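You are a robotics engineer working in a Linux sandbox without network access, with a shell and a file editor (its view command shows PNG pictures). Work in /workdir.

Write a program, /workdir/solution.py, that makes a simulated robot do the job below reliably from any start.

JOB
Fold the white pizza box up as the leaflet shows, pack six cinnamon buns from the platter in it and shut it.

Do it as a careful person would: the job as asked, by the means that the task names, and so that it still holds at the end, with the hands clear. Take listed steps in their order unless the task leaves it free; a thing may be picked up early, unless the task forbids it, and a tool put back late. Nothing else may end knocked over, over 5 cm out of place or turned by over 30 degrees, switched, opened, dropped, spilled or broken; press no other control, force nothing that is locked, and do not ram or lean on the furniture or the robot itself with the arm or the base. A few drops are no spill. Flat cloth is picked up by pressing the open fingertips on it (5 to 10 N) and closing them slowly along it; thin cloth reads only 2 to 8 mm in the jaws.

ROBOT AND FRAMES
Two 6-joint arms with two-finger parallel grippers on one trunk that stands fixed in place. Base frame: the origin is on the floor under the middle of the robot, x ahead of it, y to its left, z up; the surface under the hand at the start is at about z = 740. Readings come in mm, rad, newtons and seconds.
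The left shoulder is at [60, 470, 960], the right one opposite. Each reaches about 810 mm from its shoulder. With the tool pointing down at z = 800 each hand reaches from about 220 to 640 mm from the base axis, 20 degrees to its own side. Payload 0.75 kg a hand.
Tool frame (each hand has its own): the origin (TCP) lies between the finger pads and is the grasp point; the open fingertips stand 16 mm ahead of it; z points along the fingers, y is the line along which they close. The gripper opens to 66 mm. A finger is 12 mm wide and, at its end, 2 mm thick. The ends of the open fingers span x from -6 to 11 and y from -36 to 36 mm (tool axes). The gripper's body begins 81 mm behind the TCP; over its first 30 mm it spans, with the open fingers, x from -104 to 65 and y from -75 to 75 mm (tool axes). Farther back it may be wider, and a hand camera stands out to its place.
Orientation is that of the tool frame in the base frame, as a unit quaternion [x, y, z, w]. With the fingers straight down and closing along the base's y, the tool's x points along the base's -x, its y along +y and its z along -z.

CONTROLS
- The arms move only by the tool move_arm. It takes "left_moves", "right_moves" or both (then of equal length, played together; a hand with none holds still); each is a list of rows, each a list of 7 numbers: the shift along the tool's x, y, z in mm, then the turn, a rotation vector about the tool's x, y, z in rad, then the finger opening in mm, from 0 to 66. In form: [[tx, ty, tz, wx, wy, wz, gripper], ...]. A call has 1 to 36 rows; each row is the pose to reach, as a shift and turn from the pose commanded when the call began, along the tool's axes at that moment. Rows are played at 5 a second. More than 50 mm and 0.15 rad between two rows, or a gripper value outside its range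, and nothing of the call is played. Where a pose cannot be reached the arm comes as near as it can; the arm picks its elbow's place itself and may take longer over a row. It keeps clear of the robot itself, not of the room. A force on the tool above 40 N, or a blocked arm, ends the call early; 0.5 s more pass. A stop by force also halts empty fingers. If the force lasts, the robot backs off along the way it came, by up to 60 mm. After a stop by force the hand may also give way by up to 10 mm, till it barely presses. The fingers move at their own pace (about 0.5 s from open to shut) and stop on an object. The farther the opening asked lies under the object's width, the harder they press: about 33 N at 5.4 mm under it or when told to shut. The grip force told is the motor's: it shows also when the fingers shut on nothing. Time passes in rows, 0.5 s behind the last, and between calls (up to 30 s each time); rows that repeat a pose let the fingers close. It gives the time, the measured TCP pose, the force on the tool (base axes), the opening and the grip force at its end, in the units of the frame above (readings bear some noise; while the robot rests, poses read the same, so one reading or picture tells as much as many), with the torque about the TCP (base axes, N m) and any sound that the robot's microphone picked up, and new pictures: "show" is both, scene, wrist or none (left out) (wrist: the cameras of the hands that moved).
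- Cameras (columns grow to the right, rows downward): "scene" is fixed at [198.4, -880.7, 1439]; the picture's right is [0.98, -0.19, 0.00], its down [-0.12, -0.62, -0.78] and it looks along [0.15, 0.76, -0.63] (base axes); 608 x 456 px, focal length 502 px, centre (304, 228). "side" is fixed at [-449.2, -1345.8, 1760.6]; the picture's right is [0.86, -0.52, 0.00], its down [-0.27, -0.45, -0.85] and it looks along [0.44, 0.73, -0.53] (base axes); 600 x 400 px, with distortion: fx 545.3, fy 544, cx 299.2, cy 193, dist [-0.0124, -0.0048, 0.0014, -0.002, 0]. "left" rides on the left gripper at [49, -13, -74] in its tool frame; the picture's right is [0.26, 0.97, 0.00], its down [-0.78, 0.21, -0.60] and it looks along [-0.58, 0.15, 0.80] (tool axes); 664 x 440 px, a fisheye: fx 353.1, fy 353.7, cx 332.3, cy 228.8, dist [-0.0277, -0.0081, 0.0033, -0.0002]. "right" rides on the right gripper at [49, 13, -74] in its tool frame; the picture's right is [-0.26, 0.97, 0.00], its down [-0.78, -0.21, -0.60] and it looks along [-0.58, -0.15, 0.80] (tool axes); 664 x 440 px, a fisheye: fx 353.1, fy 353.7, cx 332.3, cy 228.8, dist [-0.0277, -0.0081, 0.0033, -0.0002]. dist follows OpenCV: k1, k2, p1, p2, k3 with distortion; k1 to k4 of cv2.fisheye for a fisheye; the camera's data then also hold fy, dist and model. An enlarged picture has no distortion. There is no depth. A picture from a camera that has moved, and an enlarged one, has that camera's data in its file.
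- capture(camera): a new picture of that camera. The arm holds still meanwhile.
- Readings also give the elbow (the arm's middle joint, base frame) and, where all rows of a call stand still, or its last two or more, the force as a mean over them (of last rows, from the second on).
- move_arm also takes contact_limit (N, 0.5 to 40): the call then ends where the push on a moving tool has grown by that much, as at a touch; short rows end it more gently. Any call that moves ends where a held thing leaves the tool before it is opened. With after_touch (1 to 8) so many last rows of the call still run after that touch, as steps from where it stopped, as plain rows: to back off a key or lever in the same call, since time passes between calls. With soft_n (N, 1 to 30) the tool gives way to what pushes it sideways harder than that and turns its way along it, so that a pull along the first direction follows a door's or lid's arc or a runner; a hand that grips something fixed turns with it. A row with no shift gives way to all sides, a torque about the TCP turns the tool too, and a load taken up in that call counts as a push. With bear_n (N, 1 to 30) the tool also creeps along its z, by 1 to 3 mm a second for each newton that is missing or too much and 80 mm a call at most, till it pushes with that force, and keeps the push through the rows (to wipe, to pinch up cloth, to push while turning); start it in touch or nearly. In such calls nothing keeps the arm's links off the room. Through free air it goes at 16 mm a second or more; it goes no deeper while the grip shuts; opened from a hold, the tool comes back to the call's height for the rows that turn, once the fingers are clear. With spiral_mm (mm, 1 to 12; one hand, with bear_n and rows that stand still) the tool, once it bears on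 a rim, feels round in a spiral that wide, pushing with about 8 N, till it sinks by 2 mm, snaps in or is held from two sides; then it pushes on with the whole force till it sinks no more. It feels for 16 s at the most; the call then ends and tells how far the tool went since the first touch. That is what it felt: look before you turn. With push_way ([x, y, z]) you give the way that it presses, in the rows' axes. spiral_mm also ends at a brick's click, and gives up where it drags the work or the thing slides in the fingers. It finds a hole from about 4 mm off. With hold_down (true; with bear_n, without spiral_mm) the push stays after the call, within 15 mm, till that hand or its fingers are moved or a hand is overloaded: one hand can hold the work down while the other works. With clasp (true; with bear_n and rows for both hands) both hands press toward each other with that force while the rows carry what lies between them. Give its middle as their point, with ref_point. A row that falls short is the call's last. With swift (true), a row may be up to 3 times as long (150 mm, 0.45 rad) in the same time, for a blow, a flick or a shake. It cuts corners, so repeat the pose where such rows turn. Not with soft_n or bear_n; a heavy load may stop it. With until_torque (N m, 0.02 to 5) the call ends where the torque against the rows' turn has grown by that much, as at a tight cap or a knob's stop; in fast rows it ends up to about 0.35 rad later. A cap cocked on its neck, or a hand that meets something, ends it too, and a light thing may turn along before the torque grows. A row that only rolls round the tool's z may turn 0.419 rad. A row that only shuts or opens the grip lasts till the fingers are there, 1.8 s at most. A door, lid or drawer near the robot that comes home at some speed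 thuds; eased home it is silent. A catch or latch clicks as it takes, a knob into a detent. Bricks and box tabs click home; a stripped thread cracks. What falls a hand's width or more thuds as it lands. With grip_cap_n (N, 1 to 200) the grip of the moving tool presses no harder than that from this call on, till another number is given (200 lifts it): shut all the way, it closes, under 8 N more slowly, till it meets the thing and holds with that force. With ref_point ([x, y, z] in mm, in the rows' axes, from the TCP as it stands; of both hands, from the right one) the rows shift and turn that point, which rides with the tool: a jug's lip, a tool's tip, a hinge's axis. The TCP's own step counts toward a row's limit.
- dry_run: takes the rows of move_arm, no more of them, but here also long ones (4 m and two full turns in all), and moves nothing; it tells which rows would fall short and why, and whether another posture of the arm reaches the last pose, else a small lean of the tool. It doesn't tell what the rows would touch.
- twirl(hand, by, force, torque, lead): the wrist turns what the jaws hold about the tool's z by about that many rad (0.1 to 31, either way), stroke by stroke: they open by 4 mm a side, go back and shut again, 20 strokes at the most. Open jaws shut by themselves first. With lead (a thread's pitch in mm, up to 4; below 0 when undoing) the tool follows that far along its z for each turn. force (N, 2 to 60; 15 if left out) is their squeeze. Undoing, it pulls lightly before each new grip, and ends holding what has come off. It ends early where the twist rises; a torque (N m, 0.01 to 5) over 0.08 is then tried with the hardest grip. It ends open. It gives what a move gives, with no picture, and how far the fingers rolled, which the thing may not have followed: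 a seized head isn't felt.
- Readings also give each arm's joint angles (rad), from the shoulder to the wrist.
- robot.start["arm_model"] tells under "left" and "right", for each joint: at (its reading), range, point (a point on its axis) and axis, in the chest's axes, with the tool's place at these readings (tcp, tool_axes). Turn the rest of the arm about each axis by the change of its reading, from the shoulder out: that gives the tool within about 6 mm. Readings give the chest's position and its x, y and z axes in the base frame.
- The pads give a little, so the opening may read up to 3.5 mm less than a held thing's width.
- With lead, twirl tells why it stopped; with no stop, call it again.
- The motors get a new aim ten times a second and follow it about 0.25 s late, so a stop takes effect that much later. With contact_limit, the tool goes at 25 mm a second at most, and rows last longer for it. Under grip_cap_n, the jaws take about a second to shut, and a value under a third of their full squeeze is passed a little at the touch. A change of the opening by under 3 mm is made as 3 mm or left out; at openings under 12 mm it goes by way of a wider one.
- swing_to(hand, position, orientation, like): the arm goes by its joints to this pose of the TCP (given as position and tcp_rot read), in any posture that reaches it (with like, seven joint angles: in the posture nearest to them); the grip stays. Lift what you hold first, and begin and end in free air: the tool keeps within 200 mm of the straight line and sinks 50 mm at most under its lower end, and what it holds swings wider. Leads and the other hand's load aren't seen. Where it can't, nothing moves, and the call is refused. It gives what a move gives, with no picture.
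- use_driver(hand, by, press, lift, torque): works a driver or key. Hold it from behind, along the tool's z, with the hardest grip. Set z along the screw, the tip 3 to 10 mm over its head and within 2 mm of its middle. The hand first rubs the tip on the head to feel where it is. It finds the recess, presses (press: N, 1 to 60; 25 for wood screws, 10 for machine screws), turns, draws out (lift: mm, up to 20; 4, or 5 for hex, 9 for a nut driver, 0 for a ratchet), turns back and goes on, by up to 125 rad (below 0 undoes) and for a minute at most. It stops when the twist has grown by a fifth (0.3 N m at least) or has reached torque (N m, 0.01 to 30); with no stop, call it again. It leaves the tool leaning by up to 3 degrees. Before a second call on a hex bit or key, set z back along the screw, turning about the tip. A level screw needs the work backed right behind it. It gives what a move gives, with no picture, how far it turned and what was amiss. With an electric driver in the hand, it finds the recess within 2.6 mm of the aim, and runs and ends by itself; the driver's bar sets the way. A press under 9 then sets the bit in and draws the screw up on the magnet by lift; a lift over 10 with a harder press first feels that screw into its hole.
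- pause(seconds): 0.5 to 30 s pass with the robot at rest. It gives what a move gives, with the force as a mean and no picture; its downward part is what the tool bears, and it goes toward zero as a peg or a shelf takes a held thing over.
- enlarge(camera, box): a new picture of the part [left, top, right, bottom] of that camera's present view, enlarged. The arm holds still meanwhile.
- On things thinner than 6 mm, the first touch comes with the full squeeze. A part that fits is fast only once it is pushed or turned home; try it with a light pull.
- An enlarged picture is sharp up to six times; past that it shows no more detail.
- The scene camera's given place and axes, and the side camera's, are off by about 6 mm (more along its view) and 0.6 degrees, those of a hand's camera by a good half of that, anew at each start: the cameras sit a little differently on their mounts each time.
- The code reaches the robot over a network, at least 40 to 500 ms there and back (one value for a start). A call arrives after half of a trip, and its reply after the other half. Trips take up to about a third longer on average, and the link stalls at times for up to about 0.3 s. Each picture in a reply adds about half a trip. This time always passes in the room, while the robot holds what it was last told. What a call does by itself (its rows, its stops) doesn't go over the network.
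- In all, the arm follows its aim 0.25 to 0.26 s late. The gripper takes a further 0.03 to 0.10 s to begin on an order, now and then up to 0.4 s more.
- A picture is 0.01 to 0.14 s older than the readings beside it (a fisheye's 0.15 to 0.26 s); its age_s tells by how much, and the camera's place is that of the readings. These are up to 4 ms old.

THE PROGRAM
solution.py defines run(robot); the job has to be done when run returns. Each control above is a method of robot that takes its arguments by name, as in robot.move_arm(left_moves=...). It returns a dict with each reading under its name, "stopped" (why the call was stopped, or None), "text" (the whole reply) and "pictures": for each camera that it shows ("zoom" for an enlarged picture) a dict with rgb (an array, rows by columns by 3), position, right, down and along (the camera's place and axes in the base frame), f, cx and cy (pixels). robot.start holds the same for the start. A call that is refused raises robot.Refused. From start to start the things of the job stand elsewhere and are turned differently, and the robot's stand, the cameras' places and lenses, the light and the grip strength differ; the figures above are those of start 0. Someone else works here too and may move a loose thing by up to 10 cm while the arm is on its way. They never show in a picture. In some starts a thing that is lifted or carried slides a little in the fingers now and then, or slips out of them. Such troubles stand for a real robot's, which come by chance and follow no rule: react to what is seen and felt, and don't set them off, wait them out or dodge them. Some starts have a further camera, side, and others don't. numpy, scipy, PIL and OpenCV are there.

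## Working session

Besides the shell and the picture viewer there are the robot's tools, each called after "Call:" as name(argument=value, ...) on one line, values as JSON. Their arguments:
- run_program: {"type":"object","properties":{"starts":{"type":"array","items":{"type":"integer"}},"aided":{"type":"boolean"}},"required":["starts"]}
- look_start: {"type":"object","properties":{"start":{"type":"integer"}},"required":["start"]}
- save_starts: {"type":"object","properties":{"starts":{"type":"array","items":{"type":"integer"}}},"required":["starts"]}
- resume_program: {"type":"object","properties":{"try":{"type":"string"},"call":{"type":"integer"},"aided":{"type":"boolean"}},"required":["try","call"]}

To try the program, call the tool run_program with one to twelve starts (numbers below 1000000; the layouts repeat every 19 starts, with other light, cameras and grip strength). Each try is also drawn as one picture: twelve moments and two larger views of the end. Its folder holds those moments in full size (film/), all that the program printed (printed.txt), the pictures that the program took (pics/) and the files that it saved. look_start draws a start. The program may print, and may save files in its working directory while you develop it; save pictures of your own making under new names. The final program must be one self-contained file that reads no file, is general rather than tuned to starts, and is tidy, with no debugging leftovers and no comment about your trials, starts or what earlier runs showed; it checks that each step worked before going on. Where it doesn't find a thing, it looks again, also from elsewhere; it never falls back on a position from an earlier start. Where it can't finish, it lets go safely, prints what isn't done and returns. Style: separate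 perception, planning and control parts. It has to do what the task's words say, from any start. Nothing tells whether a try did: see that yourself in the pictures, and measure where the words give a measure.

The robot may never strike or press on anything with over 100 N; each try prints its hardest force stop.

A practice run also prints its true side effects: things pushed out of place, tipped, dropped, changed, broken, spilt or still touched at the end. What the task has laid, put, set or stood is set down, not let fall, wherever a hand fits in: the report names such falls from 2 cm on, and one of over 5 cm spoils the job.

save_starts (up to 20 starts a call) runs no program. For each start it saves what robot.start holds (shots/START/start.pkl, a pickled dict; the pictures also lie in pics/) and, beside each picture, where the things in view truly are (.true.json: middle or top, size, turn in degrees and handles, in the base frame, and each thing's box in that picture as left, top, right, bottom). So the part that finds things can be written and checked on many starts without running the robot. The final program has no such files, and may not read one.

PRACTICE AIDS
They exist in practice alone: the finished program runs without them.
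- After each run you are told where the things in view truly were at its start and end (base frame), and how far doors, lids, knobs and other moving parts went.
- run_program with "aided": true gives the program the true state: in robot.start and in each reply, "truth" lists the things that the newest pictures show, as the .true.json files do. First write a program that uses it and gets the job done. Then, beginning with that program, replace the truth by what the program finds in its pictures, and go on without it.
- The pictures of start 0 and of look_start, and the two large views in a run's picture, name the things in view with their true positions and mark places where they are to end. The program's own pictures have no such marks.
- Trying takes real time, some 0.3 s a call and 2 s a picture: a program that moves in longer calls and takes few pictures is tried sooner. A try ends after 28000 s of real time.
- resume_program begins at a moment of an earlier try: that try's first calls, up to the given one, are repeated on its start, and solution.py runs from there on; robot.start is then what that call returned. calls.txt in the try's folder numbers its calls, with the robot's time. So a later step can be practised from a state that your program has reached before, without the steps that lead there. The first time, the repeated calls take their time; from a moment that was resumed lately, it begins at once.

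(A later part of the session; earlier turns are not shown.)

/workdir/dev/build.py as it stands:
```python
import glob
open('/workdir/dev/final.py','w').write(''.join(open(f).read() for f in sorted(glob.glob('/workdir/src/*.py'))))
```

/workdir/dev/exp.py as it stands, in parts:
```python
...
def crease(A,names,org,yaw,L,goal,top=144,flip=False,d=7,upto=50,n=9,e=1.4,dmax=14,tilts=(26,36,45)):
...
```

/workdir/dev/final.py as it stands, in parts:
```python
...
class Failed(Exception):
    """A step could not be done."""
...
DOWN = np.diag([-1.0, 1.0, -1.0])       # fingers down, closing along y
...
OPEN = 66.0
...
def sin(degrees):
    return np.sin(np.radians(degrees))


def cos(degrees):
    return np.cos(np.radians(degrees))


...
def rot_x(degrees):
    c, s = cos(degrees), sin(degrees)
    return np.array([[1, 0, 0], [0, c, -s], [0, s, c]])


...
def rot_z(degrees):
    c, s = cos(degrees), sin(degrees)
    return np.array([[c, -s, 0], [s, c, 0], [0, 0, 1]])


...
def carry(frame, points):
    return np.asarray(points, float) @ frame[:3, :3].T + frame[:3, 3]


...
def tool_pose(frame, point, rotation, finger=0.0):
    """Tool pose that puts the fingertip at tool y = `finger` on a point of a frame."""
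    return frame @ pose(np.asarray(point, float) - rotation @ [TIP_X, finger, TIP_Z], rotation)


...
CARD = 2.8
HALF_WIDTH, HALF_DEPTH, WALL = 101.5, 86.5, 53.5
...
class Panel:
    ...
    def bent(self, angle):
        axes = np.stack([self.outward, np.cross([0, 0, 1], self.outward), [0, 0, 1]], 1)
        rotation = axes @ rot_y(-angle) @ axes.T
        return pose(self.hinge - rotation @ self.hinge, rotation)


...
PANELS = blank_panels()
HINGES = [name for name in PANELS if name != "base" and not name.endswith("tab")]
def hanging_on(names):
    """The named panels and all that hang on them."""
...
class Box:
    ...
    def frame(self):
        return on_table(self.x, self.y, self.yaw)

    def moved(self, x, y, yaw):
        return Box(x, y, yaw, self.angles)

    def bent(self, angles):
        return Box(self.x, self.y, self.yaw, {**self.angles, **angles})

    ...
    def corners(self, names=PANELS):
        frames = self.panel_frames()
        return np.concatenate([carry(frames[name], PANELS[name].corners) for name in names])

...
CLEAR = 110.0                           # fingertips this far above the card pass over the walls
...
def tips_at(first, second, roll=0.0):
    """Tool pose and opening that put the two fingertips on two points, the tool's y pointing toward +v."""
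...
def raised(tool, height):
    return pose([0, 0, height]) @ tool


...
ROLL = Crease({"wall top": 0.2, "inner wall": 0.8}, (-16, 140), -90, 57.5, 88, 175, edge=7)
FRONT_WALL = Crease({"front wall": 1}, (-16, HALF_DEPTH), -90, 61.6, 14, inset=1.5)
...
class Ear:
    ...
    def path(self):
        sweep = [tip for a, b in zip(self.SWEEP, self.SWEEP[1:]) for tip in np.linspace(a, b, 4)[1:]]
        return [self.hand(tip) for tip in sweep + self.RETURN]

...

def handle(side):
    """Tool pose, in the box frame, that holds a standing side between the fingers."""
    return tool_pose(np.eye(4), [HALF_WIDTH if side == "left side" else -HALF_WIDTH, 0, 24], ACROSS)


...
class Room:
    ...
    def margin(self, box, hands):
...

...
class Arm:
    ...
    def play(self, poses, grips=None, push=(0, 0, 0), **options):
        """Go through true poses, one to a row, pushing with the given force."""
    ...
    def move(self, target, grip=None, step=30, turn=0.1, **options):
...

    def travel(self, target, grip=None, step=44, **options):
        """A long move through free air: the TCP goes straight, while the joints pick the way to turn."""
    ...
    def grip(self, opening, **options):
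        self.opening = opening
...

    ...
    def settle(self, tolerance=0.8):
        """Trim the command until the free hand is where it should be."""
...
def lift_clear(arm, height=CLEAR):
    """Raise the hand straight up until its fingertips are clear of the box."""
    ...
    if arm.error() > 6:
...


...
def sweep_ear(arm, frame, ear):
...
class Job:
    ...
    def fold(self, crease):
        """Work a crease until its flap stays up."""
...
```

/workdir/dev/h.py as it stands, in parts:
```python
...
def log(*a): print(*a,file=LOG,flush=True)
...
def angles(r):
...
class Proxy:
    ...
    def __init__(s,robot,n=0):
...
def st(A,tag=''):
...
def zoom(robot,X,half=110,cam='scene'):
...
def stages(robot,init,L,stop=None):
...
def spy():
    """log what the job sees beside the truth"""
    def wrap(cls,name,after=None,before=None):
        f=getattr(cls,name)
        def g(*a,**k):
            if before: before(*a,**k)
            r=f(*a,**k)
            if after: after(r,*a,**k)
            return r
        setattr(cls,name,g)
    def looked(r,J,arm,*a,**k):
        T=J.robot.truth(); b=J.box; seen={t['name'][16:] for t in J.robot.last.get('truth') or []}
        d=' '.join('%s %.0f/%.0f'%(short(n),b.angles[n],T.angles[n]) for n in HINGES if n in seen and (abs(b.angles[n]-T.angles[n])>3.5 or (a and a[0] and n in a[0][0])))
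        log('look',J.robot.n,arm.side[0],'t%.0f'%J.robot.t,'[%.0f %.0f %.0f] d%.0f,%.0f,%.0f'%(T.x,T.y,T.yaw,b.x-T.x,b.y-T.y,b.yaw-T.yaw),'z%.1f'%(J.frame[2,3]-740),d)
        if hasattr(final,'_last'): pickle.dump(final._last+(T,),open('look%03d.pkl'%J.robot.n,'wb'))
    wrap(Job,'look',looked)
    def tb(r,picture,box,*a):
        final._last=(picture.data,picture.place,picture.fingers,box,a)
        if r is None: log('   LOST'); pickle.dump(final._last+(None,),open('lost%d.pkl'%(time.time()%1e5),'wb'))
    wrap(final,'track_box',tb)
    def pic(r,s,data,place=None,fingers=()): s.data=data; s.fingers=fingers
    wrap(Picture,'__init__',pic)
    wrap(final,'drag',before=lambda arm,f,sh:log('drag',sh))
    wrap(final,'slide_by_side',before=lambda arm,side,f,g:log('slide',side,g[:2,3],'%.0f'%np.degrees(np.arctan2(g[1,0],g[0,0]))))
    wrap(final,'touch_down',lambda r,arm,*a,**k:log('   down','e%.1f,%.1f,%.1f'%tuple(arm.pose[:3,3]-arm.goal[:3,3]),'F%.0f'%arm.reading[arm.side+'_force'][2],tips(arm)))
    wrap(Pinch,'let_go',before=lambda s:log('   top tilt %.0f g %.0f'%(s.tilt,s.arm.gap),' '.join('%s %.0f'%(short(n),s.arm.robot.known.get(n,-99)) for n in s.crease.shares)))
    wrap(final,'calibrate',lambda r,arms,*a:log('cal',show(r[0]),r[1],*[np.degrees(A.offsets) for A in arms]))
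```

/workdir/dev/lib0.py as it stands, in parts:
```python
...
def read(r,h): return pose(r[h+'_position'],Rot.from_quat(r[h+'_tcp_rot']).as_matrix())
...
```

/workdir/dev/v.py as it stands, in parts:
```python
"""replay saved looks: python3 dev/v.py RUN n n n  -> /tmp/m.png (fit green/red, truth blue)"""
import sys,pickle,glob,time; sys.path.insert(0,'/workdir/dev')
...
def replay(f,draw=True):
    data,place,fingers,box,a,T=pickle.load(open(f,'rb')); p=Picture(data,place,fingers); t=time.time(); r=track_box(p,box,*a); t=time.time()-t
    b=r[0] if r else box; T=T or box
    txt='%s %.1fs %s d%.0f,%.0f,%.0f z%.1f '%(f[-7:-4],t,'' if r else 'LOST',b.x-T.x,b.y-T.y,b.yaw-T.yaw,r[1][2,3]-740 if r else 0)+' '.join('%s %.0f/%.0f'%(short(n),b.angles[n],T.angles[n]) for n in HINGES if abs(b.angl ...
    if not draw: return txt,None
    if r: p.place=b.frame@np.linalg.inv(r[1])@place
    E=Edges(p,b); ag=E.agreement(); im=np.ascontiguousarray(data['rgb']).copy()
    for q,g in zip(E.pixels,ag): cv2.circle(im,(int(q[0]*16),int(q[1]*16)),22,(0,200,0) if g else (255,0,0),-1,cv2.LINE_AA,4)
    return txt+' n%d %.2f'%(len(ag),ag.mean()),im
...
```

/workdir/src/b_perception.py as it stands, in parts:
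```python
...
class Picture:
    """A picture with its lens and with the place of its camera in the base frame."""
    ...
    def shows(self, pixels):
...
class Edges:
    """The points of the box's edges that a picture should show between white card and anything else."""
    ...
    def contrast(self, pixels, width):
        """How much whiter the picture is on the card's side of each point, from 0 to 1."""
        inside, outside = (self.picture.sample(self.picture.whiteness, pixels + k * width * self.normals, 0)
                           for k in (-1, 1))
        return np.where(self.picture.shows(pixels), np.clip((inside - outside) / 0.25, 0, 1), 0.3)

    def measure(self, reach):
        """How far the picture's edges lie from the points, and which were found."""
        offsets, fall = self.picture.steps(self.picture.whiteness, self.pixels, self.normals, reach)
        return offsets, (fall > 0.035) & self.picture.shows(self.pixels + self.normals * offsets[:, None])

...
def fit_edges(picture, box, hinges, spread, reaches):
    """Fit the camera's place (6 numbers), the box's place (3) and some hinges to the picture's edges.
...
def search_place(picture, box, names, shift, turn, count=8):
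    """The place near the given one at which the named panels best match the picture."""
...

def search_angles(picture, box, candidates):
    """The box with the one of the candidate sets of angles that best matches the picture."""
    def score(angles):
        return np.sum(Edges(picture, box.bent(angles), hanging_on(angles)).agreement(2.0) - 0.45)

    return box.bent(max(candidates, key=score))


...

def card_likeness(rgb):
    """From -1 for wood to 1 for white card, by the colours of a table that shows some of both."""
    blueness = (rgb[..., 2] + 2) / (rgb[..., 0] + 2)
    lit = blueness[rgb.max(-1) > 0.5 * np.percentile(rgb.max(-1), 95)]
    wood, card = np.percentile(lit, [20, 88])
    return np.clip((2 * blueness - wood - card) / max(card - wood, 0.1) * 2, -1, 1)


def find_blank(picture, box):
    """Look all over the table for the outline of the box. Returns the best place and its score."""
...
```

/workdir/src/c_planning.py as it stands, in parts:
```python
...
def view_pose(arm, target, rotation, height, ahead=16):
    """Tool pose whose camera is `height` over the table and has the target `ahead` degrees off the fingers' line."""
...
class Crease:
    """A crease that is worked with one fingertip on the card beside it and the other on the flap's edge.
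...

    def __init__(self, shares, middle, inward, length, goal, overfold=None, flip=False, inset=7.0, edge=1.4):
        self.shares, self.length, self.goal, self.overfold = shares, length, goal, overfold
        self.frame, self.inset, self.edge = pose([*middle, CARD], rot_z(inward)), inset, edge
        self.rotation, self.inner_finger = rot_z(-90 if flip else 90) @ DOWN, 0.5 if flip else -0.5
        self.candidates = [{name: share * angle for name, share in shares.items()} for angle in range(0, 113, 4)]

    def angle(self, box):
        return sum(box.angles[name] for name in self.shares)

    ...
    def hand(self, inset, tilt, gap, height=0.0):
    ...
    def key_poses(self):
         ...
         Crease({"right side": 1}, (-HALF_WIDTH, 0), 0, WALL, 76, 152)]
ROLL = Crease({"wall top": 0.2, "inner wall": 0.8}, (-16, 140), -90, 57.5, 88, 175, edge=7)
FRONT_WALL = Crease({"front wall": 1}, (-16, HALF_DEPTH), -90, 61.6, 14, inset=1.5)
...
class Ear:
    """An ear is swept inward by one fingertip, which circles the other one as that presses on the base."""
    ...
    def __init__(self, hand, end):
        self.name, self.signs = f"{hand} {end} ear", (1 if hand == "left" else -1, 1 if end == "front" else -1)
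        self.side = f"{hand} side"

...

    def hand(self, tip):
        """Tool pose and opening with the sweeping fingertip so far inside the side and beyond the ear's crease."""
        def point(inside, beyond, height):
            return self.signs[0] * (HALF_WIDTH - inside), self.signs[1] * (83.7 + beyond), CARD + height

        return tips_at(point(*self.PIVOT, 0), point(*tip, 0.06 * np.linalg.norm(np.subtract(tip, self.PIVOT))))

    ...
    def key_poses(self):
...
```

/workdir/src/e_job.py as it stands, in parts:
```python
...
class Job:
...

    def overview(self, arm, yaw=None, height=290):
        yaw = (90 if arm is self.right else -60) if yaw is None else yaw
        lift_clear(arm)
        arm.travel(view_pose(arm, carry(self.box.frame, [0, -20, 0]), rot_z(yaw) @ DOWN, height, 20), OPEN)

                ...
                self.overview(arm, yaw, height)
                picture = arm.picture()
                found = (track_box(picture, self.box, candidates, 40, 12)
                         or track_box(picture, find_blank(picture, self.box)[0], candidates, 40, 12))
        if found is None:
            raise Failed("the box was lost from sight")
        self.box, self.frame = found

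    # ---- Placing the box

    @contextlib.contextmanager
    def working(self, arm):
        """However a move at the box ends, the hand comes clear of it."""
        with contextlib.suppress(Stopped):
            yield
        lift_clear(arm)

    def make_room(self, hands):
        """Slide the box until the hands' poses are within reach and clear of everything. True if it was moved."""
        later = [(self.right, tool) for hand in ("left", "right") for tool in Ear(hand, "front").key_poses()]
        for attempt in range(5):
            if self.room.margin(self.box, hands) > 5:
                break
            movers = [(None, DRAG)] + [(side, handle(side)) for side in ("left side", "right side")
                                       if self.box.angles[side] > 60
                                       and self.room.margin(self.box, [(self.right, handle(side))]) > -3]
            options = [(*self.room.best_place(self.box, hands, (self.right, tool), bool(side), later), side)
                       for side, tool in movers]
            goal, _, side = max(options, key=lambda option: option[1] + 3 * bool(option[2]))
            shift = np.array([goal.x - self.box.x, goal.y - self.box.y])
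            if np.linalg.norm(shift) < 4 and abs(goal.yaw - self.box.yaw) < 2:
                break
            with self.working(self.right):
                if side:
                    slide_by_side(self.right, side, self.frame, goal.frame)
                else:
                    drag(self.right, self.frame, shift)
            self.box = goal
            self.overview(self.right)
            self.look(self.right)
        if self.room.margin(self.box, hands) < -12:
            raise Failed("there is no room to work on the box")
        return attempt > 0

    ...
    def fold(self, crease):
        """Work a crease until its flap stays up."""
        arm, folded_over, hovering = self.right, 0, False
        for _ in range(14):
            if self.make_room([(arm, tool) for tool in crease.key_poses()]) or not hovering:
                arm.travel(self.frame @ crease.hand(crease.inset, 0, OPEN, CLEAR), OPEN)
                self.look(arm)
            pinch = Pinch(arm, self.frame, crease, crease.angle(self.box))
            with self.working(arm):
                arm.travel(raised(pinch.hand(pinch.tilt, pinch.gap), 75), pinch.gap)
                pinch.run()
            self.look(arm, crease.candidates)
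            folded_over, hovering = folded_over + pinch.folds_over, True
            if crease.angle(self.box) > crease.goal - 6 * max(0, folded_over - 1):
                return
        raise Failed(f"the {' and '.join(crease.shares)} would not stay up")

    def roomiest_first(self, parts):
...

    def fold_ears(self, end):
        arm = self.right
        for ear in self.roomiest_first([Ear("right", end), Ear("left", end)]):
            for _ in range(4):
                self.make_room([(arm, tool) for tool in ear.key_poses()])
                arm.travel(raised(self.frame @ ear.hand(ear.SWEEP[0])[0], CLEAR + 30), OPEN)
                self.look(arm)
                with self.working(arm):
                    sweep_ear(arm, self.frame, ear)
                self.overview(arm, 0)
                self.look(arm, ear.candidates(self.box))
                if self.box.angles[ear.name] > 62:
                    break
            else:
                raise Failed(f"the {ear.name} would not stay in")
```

View /tmp/m.png

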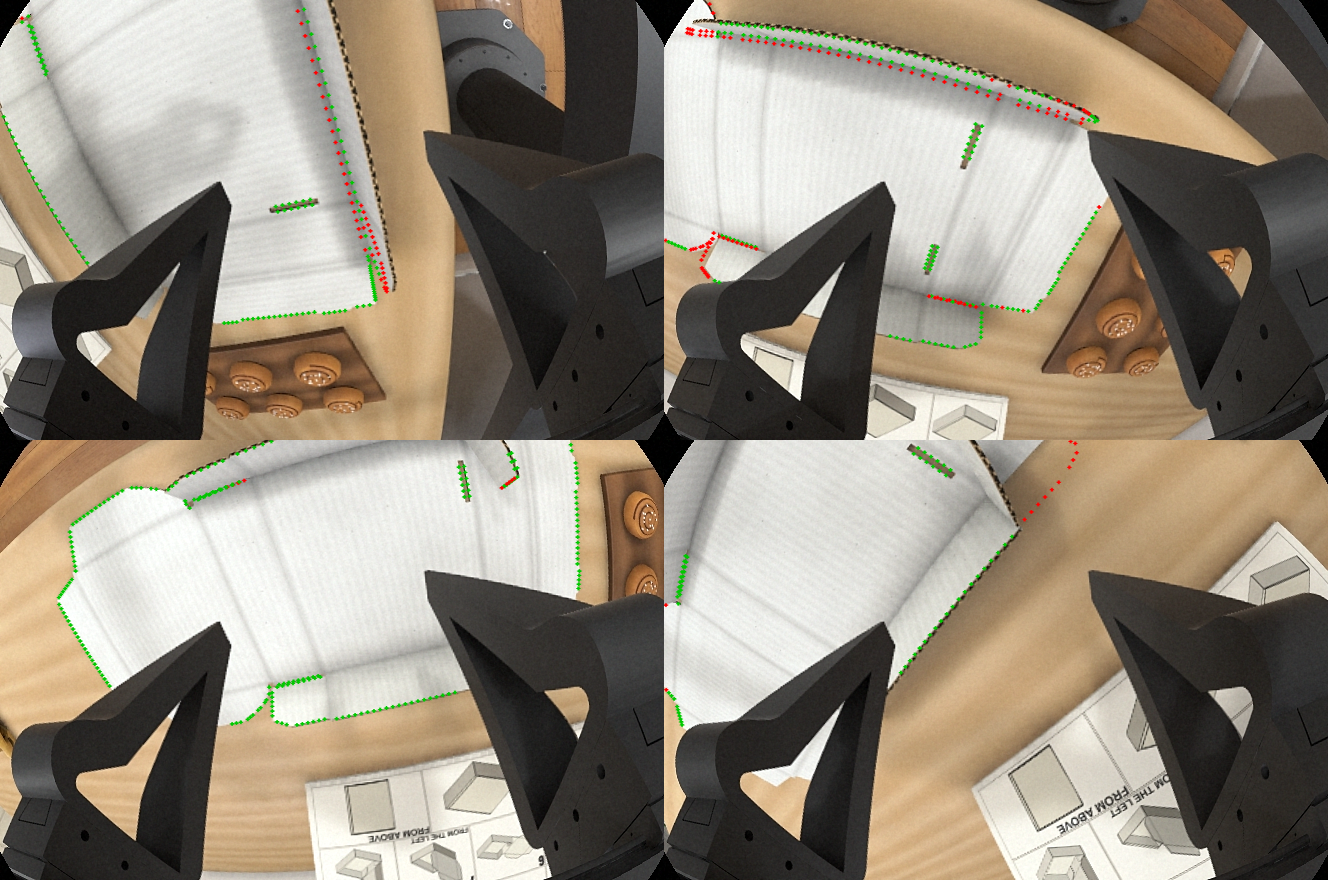

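```bash
cd /workdir && python3 - <<'E'
s=open('src/b_perception.py').read()
s=s.replace("return np.where(self.picture.shows(pixels), np.clip((inside - outside) / 0.25, 0, 1), 0.3)",
"""drop = (inside - outside) / np.maximum(inside, 0.3)
        return np.where(self.picture.shows(pixels), np.clip((drop - 0.15) / 0.35, 0, 1), 0.3)""")
s=s.replace("(fall > 0.035)","(fall > 0.04)")
a=s.index('def search_angles'); b=s.index('def card_likeness')
s=s[:a]+'''def search_angle(picture, box, hinge):
    """The box with the angle of this hinge that best matches the picture."""
    def score(angle, width):
        edges = Edges(picture, box.bent({hinge: angle}), hanging_on([hinge]))
        return np.sum(np.maximum(edges.contrast(edges.pixels, width), edges.contrast(edges.pixels, 2)) - 0.4)

    rough = sorted(range(0, 113, 4), key=lambda angle: -score(angle, 5))[:2]
    return box.bent({hinge: max({a + step for a in rough for step in (-2, -1, 0, 1, 2)}, key=lambda a: score(a, 2))})


def track_box(picture, box, worked=(), shift=20, turn=5):
    """The box as a picture shows it, given roughly where it is; None if the picture doesn't match.

    The hinges named in `worked` may have any angle and have to be in sight. Beside the box comes the
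    frame in which the hand that took the picture will meet it.
    """
    place, camera_and_box = picture.place, [1.0] * 3 + [0.002] * 3 + [8, 8, 2]
    box = search_place(picture, box, [name for name in PANELS if name not in hanging_on(worked)], shift, turn)
    doubtful = list(worked)
    for attempt in range(2):
        for hinge in doubtful:
            box = search_angle(picture, box, hinge)
        spread = [0.5 if box.angles[name] < 3 and name not in doubtful else 1.5 if name == "wall top" else 4
                  for name in HINGES]
        box = fit_edges(picture, box, HINGES, camera_and_box + spread, (max(6, shift / 4), 5, 4, 3, 2))[0]
        edges = Edges(picture, box)
        agreement = edges.agreement()
        votes = {name: agreement[edges.owners == name] for name in HINGES}
        doubtful = [name for name in HINGES if name != "wall top" and len(votes[name]) > 5 and votes[name].mean() < 0.35]
        frame, picture.place = place @ np.linalg.inv(picture.place) @ box.frame, place
        if not doubtful:
            break
    seen = all(agreement[np.isin(edges.owners, hanging_on([name]))].sum() > 5 for name in worked)
    return (box, frame) if seen and agreement.sum() > 25 and agreement.mean() > 0.68 else None


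'''+s[b:]
open('src/b_perception.py','w').write(s)

s=open('src/c_planning.py').read()
s=s.replace("def __init__(self, shares, middle","def __init__(self, name, middle").replace("self.shares, self.length, self.goal, self.overfold = shares,","self.name, self.length, self.goal, self.overfold = name,")
s=s.replace("        self.candidates = [{name: share * angle for name, share in shares.items()} for angle in range(0, 113, 4)]\n","")
s=s.replace("return sum(box.angles[name] for name in self.shares)","return box.angles[self.name] + (box.angles[\"wall top\"] if self.name == \"inner wall\" else 0)")
import re
s=re.sub(r'Crease\(\{("[a-z ]+"): 1\}',r'Crease(\1',s).replace('{"wall top": 0.2, "inner wall": 0.8}','"inner wall"')
a=s.index('        self.side = f"{hand} side"'); b=s.index('    def hand(self, tip)')
s=s[:a]+'        self.middle = np.array([70 * self.signs[0], 75 * self.signs[1], 0])\n\n'+s[b:]
open('src/c_planning.py','w').write(s)

s=open('src/e_job.py').read()
a=s.index('    def overview'); b=s.index('    # ---- Placing')
s=s[:a]+'''    def hover(self, arm, spot=(0, -20, 0), yaw=None, height=290):
        """Bring a hand's camera over a spot of the box."""
        yaw = (90 if arm is self.right else -60) if yaw is None else yaw
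        lift_clear(arm)
        arm.travel(view_pose(arm, carry(self.box.frame, spot), rot_z(yaw) @ DOWN, height, 14), OPEN)

    def look(self, arm, worked=()):
        """Bring the box up to date from where the hand is; failing that, search for it from farther off."""
        found = track_box(arm.picture(), self.box, worked)
        spot = self.box.moved(0, 0, 0).corners(worked or ["base"]).mean(0) * [0.7, 0.7, 0]
        for yaw, height in ((None, 300), (0, 360), (40 if arm is self.right else -90, 340)):
            if found is None:
                self.hover(arm, spot, yaw, height)
                picture = arm.picture()
                found = (track_box(picture, self.box, worked, 40, 12)
                         or track_box(picture, find_blank(picture, self.box)[0], worked, 40, 12))
        if found is None:
            raise Failed("the box was lost from sight")
        self.box, self.frame = found

'''+s[b:]
s=s.replace("self.overview(self.right)","self.hover(self.right)").replace("self.look(arm, crease.candidates)","self.look(arm, [crease.name])").replace("{' and '.join(crease.shares)}","{crease.name}")
a=s.index('    def fold_ears')
s=s[:a]+'''    def fold_ears(self, end):
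        arm = self.right
        for ear in self.roomiest_first([Ear("right", end), Ear("left", end)]):
            for _ in range(4):
                self.make_room([(arm, tool) for tool in ear.key_poses()])
                self.hover(arm, ear.middle, 0, 230)
                self.look(arm)
                with self.working(arm):
                    sweep_ear(arm, self.frame, ear)
                self.hover(arm, ear.middle, 0, 230)
                self.look(arm, [ear.name])
                if self.box.angles[ear.name] > 60:
                    break
            else:
                raise Failed(f"the {ear.name} would not stay in")
'''
open('src/e_job.py','w').write(s)
s=open('dev/h.py').read()
s=s.replace("(a and a[0] and n in a[0][0])","(a and n in a[0])").replace("for n in s.crease.shares","for n in [s.crease.name]").replace("'z%.1f'%(J.frame[2,3]-740)","'z%.1f a%.1f,%.1f'%(J.frame[2,3]-740,*np.degrees(J.frame[2,:2]))")
open('dev/h.py','w').write(s)
s=open('dev/v.py').read()
s=s.replace("p=Picture(data,place,fingers);","a=tuple([list(x[0])[:1] if len(x) and isinstance(x[0],dict) else x for x in a[:1]])+a[1:]; p=Picture(data,place,fingers);")
open('dev/v.py','w').write(s)
E
python3 dev/build.py; python3 dev/v.py 034
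```

```text
040 0.3s  d2,-2,-0 z0.0 
052 0.5s  d1,-2,-0 z-0.1 
067 0.5s  d3,-2,-1 z0.9 
080 0.5s  d1,-2,-1 z-0.0 
095 0.5s  d1,-2,-0 z0.2 
105 0.5s  d1,-2,-1 z0.1 
115 0.5s  d1,-2,-1 z0.3 
117 0.3s  d2,-0,-1 z-0.6 
129 0.5s  d2,-0,-0 z-0.9 
142 0.5s  d3,-1,-1 z-0.7 
157 0.5s  d2,-1,-1 z-0.2 
172 0.5s  d2,-1,-1 z-0.6 
186 0.5s  d2,-0,-0 z-0.6 
196 0.5s  d3,-1,-1 z-0.6 
199 1.2s  d2,-2,-1 z-0.2 rs 81/72
209 1.1s LOST d-2,3,-0 z0.0 rs 87/66 rfe -4/73
211 0.2s  d1,-4,-0 z0.3 rs 71/66
220 0.5s LOST d2,-2,-0 z0.0 rs 71/66 ls 79/68 lfe -1/66
222 0.7s  d1,-3,-0 z0.1 
231 0.5s LOST d1,-1,-1 z0.0 lfe 0/68
233 0.6s  d0,-3,-1 z-0.1 
241 0.6s LOST d2,-2,-1 z0.0 lfe 0/70
243 0.6s  d1,-3,-1 z-0.1 
252 0.5s LOST d2,-1,-0 z0.0 lfe 0/70
```

```bash
cd /workdir && python3 - <<'E'
s=open('src/c_planning.py').read()
s=s.replace('''def handle(side):''','''class RollOver:
    """The left hand's way of standing the front wall up and rolling the inner wall down over the ears."""

    ACROSS_AT, SIDE_LEAN, LEAN = -5.0, 25.0, 38.0
    HOLD = tool_pose(np.eye(4), [-15, -25, CARD], rot_x(30) @ DOWN, -5)
    LOCKED = {name: 90.0 for name in ("front wall", "wall top", "inner wall", "left side", "right side",
                                      "left front ear", "right front ear")}

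    @classmethod
    def hand(cls, outer, inner):
        """Tool pose and opening for the fingertips' (v, height) outside and inside the wall."""
        return tips_at([cls.ACROSS_AT, *inner], [cls.ACROSS_AT, *outer], cls.SIDE_LEAN)

    @classmethod
    def behind_wall(cls, angle, radius):
        outer = np.array([HALF_DEPTH + radius * cos(angle) + CARD / 2, CARD / 2 + radius * sin(angle)])
        return cls.hand(outer, outer + OPEN * np.array([-cos(cls.LEAN), sin(cls.LEAN)]))

    @classmethod
    def approach(cls):
        return cls.behind_wall(7, 62)[0]

    @classmethod
    def raising(cls):
        return [cls.behind_wall(8, 54)] + [cls.behind_wall(angle, 47 - angle / 18) for angle in range(9, 91, 9)]

    @classmethod
    def rolling(cls):
        outside = HALF_DEPTH + CARD / 2
        tips = np.array([(40, 42, 72), (37, 46, 60), (34, 48, 50), (30, 52, 40), (26, 60, 30), (25, 69, 27), (25, 76, 26)])
        steps = [step for a, b in zip(tips, tips[1:]) for step in np.linspace(a, b, 3)[1:]]
        return [cls.hand((outside, height), inner) for height, *inner in [tips[0], *steps]]

    @classmethod
    def key_poses(cls):
        return [cls.approach(), cls.rolling()[-1][0]]


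def handle(side):''')
open('src/c_planning.py','w').write(s)
E
python3 dev/build.py
cat > dev/x.py <<'E'
from h import *
def hold(J):
    R,L=J.right,J.left
    hands=[(L,t) for t in RollOver.key_poses()]+[(R,RollOver.HOLD)]
    J.make_room(hands); log('margin',J.room.margin(J.box,hands))
    T=J.frame@RollOver.HOLD; R.travel(raised(T,CLEAR),10); R.move(T); R.play([T]*2,push=(0,0,-20)); st(R,'hold')
    L.travel(view_pose(L,carry(J.box.frame,[0,110,0]),rot_z(-70)@DOWN,240,30),OPEN); J.look(L)
def front(J): zoom(J.robot,carry(J.box.frame,[0,80,30]),150)
def raising(J):
    L=J.left; T=J.frame@RollOver.approach(); L.travel(raised(T,CLEAR),OPEN,grip_cap_n=25); L.move(T); L.settle(1.5); st(L,'down'); front(J)
    P=RollOver.raising()
    for k in range(0,len(P),3):
        L.play([J.frame@p for p,g in P[k:k+3]],OPEN); st(L,'raise')
    front(J)
def rolling(J):
    L=J.left; P=RollOver.rolling()
    for k in range(0,len(P),2):
        L.play([J.frame@p for p,g in P[k:k+2]],[g for p,g in P[k:k+2]]); st(L,'roll')
        if k%4==2: front(J)
    L.grip(0); st(L,'squeeze'); front(J)
    for k in range(3): L.move(raised(L.goal,-3),step=2); st(L,'desc')
    front(J)
def release(J):
    L=J.left; L.grip(30); st(L,'open'); lift_clear(L); st(L,'up'); front(J)
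E
cat > solution.py <<'E'
import sys; sys.path.insert(0,'/workdir/dev')
from x import *
spy()
def run(robot): stages(robot,Job,[('survey',Job.survey),('sides',Job.fold_sides),('ears',lambda J:J.fold_ears('front')),('roll',lambda J:J.fold(ROLL)),('fw',lambda J:J.fold(FRONT_WALL)),('hold',hold),('raising',raising),('rolling',rolling),('release',release)])
E
python3 - <<'E'
import sys; sys.path.insert(0,'/workdir/dev')
from final import *
np.set_printoptions(suppress=True,precision=2)
print(RollOver.approach(),RollOver.rolling()[-1],RollOver.HOLD)
E
```

```text
[[ -0.91   0.    -0.42   5.21]
 [  0.26   0.79  -0.56 131.37]
 [  0.33  -0.62  -0.71  39.43]
 [  0.     0.     0.     1.  ]] (array([[-0.91,  0.  , -0.42,  5.21],
       [ 0.04,  1.  , -0.08, 83.03],
       [ 0.42, -0.08, -0.9 , 38.35],
       [ 0.  ,  0.  ,  0.  ,  1.  ]]), np.float64(11.941942890501533)) [[ -1.     0.     0.   -11.2 ]
 [  0.     0.87   0.5  -28.67]
 [  0.     0.5   -0.87  19.16]
 [  0.     0.     0.     1.  ]]
```

```bash
cd /workdir && sed -i 's/ACROSS_AT, SIDE_LEAN, LEAN = -5.0, 25.0, 38.0/ACROSS_AT, SIDE_LEAN, LEAN = -5.0, -25.0, 38.0/' src/c_planning.py && python3 dev/build.py && tail -3 runs/034_start12/calls.txt
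```

```text
252 467.1 s capture
253 468.3 s capture
254 468.8 s enlarge
```

Call:
resume_program(try="034_start12", call=197, aided=true)

```text
start 12: the program ran to its end; ended at 676 s after 170 calls; force stops 0; side effects: buns box is still touched; buns box front is still touched; buns box inner is still touched; picture: runs/035_start12/film.png
truly, at the start (base frame, mm): white pizza box middle [437.0, -230.0, 741.0], turned -178.0 degrees; cinnamon bun middle [392.0, 38.0, 762.0], turned 165.0 degrees; white pizza box inside top [437.0, -231.0, 743.0], turned -178.0 degrees; cinnamon bun middle [561.0, 63.0, 762.0], turned 73.0 degrees; cinnamon bun middle [477.0, 50.0, 762.0], turned -61.0 degrees; cinnamon bun middle [548.0, 146.0, 762.0], turned 6.0 degrees; cinnamon bun middle [380.0, 121.0, 762.0], turned 98.0 degrees; cinnamon bun middle [464.0, 133.0, 762.0], turned -128.0 degrees; white pizza box right front ear middle [305.0, -122.0, 741.0], turned to -0.0 degrees (shut 90.0, open 0.0); white pizza box right side middle [309.0, -234.0, 741.0], turned to 0.0 degrees (shut 90.0, open 0.0); white pizza box front wall middle [433.0, -116.0, 741.0], turned to -0.0 degrees (shut 90.0, open 0.0); white pizza box wall top middle [432.0, -86.0, 741.0], turned to -0.0 degrees (shut 90.0, open 0.0); white pizza box inner wall middle [431.0, -57.0, 741.0], turned to -0.0 degrees (shut 90.0, open 0.0); white pizza box right back ear middle [314.0, -347.0, 741.0], turned to 0.0 degrees (shut 90.0, open 0.0); white pizza box back wall middle [441.0, -343.0, 741.0], turned to -0.0 degrees (shut 90.0, open 0.0); platter middle [470.0, 92.0, 745.0], turned -82.0 degrees
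truly, at the end (base frame, mm): white pizza box middle [313.0, -158.0, 741.0], turned -179.0 degrees; cinnamon bun middle [392.0, 38.0, 762.0], turned 165.0 degrees; white pizza box inside top [313.0, -160.0, 743.0], turned -179.0 degrees; cinnamon bun middle [561.0, 63.0, 762.0], turned 73.0 degrees; cinnamon bun middle [477.0, 50.0, 762.0], turned -61.0 degrees; cinnamon bun middle [548.0, 146.0, 762.0], turned 6.0 degrees; cinnamon bun middle [380.0, 121.0, 762.0], turned 98.0 degrees; cinnamon bun middle [464.0, 133.0, 762.0], turned -128.0 degrees; white pizza box front wall middle [312.0, -60.0, 765.0], turned to 63.1 degrees (shut 90.0, open 0.0); white pizza box wall top middle [311.0, -49.0, 792.0], turned to 50.7 degrees (shut 90.0, open 0.0); white pizza box inner wall middle [312.0, -70.0, 812.0], turned to 24.9 degrees (shut 90.0, open 0.0); white pizza box right front ear middle [228.0, -70.0, 776.0], turned to 78.3 degrees (shut 90.0, open 0.0); white pizza box left front ear middle [393.0, -69.0, 775.0], turned to 79.8 degrees (shut 90.0, open 0.0); white pizza box back wall middle [314.0, -272.0, 741.0], turned to 0.0 degrees (shut 90.0, open 0.0); white pizza box right side middle [202.0, -160.0, 767.0], turned to 69.9 degrees (shut 90.0, open 0.0); white pizza box right back ear middle [203.0, -272.0, 766.0], turned to -1.0 degrees (shut 90.0, open 0.0)
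truly, parts that move: white pizza box right front ear turns from 90 (shut) to 0 (open) degrees: -0 at the start, -1.1 to 111.3 on the way, 78.3 at the end; white pizza box right side turns from 90 (shut) to 0 (open) degrees: 0 at the start, 0 to 131.4 on the way, 69.9 at the end; white pizza box front wall turns from 90 (shut) to 0 (open) degrees: -0 at the start, -0.1 to 83.5 on the way, 63.1 at the end; white pizza box wall top turns from 90 (shut) to 0 (open) degrees: -0 at the start, -0 to 120.5 on the way, 50.7 at the end; white pizza box inner wall turns from 90 (shut) to 0 (open) degrees: -0 at the start, -1.4 to 46.6 on the way, 24.9 at the end; white pizza box right back ear turns from 90 (shut) to 0 (open) degrees: 0 at the start, -1.1 to 0.1 on the way, -1 at the end; white pizza box back wall turns from 90 (shut) to 0 (open) degrees: -0 at the start, -0.1 to 0.1 on the way, 0 at the end; white pizza box right lid wing turns from 90 (shut) to 0 (open) degrees: 0 at the start, 0 to 0 on the way, 0 at the end
```

```bash
cd /workdir && dev/L 150
```

```text
runs/035_start12
== ears
   LOST
look 203 r t376 [419 -236 2] d2,-3,-1 z0.0 a-0.0,0.0 rfe -5/-1
   down e0.1,1.8,1.5 F19 h4.3,8.3
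look 214 r t397 [419 -251 -6] d1,-3,-0 z0.5 a0.0,-0.0 rfe 74/74
look 217 r t401 [419 -251 -6] d1,-3,-0 z0.3 a0.0,-0.0 
   down e-0.5,-0.0,1.1 F18 h4.1,8.1
look 225 r t417 [418 -253 -6] d1,-3,-1 z0.5 a-0.0,-0.0 lfe 65/65
CKPT ears call 226 t420 real 55 [418 -253 742 -6 t0] lfe 65 ls 69 rfe 74 rs 67
== roll
look 228 r t421 [418 -253 -6] d0,-3,-0 z0.4 a-0.0,-0.0 
   down e0.2,0.3,1.3 F18 h4.4,1.7
   top tilt 36 g 36 iw -1
look 239 r t446 [415 -257 -6] d0,-2,-0 z0.7 a0.0,-0.0 wt 0/6 iw 5/-1
   down e0.2,-0.2,0.9 F18 h4.4,2.0
   top tilt 45 g 54 iw 21
look 254 r t477 [413 -262 -5] d1,-2,-1 z0.8 a0.0,-0.0 wt 0/11 iw 15/5
   down e0.8,0.1,0.9 F16 h4.2,2.4
   top tilt 45 g 50 iw 28
look 269 r t501 [411 -268 -5] d1,-3,-0 z0.7 a-0.0,-0.0 wt 0/15 iw 24/10
   down e1.2,1.0,1.1 F15 h4.6,2.3
   top tilt 45 g 44 iw 41
look 284 r t526 [408 -274 -4] d1,-3,-1 z0.6 a0.0,-0.0 wt 0/16 iw 33/18
   down e0.7,0.6,0.6 F17 h4.2,1.6
   top tilt 45 g 4 iw 36
look 299 r t553 [405 -282 -4] d1,-3,-1 z0.1 a-0.0,-0.0 wt 0/51 iw 77/23
   down e-0.2,-0.3,1.0 F18 h4.0,1.4
  . 303 r t563 F-3,-2,3 g 15.2 2.9 stopped in row 14 (right hand): the held thing left the tool; the commanded pose is now the measured  [405 -282 742
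   top tilt 40 g 15 iw 31
look 306 r t568 [405 -285 -4] d1,-3,-1 z-0.4 a-0.0,0.0 wt 0/67 iw 88/23
CKPT roll call 307 t571 real 186 [405 -285 742 -4 t0] iw 23 lfe 65 ls 69 rfe 74 rs 67 wt 67
== fw
look 309 r t572 [405 -285 -4] d1,-3,-1 z-0.7 a-0.0,0.0 wt 0/67 iw 93/23
   down e1.2,-0.4,2.0 F21 h4.2,1.3
   top tilt 45 g 52 fw 46
look 324 r t602 [404 -285 -4] d1,-3,-1 z-0.4 a-0.0,0.0 fw 59/19 wt 0/67
CKPT fw call 325 t605 real 49 [404 -285 742 -4 t0] fw 19 iw 20 lfe 65 ls 69 rfe 74 rs 67 wt 67
== hold
slide left side [ 312. -164.] 0
look 334 r t625 [310 -161 1] d-6,-1,-1 z0.2 a0.0,0.0 iw 53/20 bw 18/-0 ls 67/79 lfe 72/64
margin 19.375077370306542
hold r t633 e2,1,1 F-6,-3,23 h5.0,8.9 g 7.8 0.1 [312 -159 741 1 t0] fw 15 lfe 64 ls 79 rfe 74 rs 67
   LOST
   LOST
look 342 l t641 [312 -159 1] d1,-2,-1 z0.1 a0.0,-0.0 fw 24/15 bw 12/0
CKPT hold call 343 t647 real 63 [312 -159 741 1 t0] fw 15 lfe 64 ls 79 rfe 74 rs 67
== raising
down l t657 e0,3,4 F-4,4,8 h52.4,13.5 g 66.0 0.1 [313 -159 741 1 t0] fw 15 iw 20 lfe 64 rfe 74 rs 67 wt 67
   zoom [313 -159 741 1 t0] fw 15 iw 20 lfe 64 rfe 74 rs 67 wt 67
raise l t659 e2,4,2 F2,-0,-6 h57.1,18.1 g 66.0 0.1 [313 -159 741 1 t0] fw 20 iw 20 lfe 64 rfe 74 rs 67 wt 67
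raise l t660 e5,9,-2 F-0,4,-7 h69.8,31.2 g 66.0 0.1 [313 -159 741 1 t0] fw 37 iw 20 lfe 67 rfe 74 rs 67 wt 67
raise l t662 e8,11,-5 F-3,15,3 h76.6,38.4 g 66.0 0.4 [313 -159 741 1 t0] fw 56 iw 20 lfe 75 rfe 78 rs 67 wt 64
raise l t663 e10,12,-3 F-4,18,4 h79.0,40.7 g 66.0 0.6 [313 -159 741 1 t0] fw 72 iw 20 lfe 88 rfe 90 rs 67 wt 56
   zoom [313 -159 741 1 t0] fw 73 iw 20 lfe 89 rfe 91 rs 67 wt 56
CKPT raising call 356 t665 real 29 [313 -159 741 1 t0] fw 73 iw 20 lfe 89 rfe 92 rs 67 wt 56
== rolling
roll l t666 e10,5,6 F-2,13,6 h73.2,42.4 g 61.0 21.8 [313 -159 741 1 t0] fw 77 iw 35 lfe 94 rfe 97 rs 67 wt 45
roll l t668 e10,1,12 F-2,11,7 h69.6,44.1 g 60.2 18.6 [313 -159 741 1 t0] fw 80 iw 35 lfe 100 rfe 103 rs 68 wt 45
   zoom [313 -159 741 1 t0] fw 80 iw 36 lfe 99 rfe 103 rs 68 wt 45
roll l t669 e10,-0,16 F-1,10,7 h63.6,44.8 g 58.0 19.6 [313 -159 741 1 t0] fw 80 iw 39 lfe 100 rfe 104 rs 68 wt 43
roll l t671 e10,-5,22 F-1,7,9 h59.8,46.9 g 56.8 23.6 [313 -159 741 1 t0] fw 83 iw 43 lfe 105 rfe 109 rs 70 wt 41
   zoom [313 -159 741 1 t0] fw 82 iw 43 lfe 104 rfe 109 rs 70 wt 41
roll l t672 e10,-10,26 F1,2,8 h57.7,48.6 g 56.0 21.0 [313 -159 741 1 t0] fw 84 iw 44 lfe 107 rfe 111 rs 71 wt 41
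roll l t674 e10,-12,27 F8,-18,11 h57.3,49.5 g 55.6 19.5 [313 -159 741 1 t0] fw 82 iw 45 lfe 105 rfe 110 rs 71 wt 42
   zoom [313 -159 741 1 t0] fw 81 iw 45 lfe 104 rfe 109 rs 71 wt 42
  . 366 l t676 F-3,9,4 g 36.4 20.7 stopped in row 1 (left hand): the held thing left the tool; the commanded pose is now the measured o  [313 -158 741
    ~~~~~~^^^^^^^^^^^^^^^^^^^^^^^^^^^^^^^^^^^^^^^^^^^^^^^^^^^^^^^^^
  File "/workdir/dev/final.py", line 994, in play
    self.send(rows, **options)
    ~~~~~~~~~^^^^^^^^^^^^^^^^^
  File "/workdir/dev/final.py", line 980, in send
    raise Stopped(self.reading["stopped"])
final.Stopped: stopped in row 1 (left hand): the held thing left the tool; the commanded pose is now the measured one

   zoom [313 -158 741 1 t0] fw 63 iw 25 lfe 80 rfe 78 rs 70 wt 51
```

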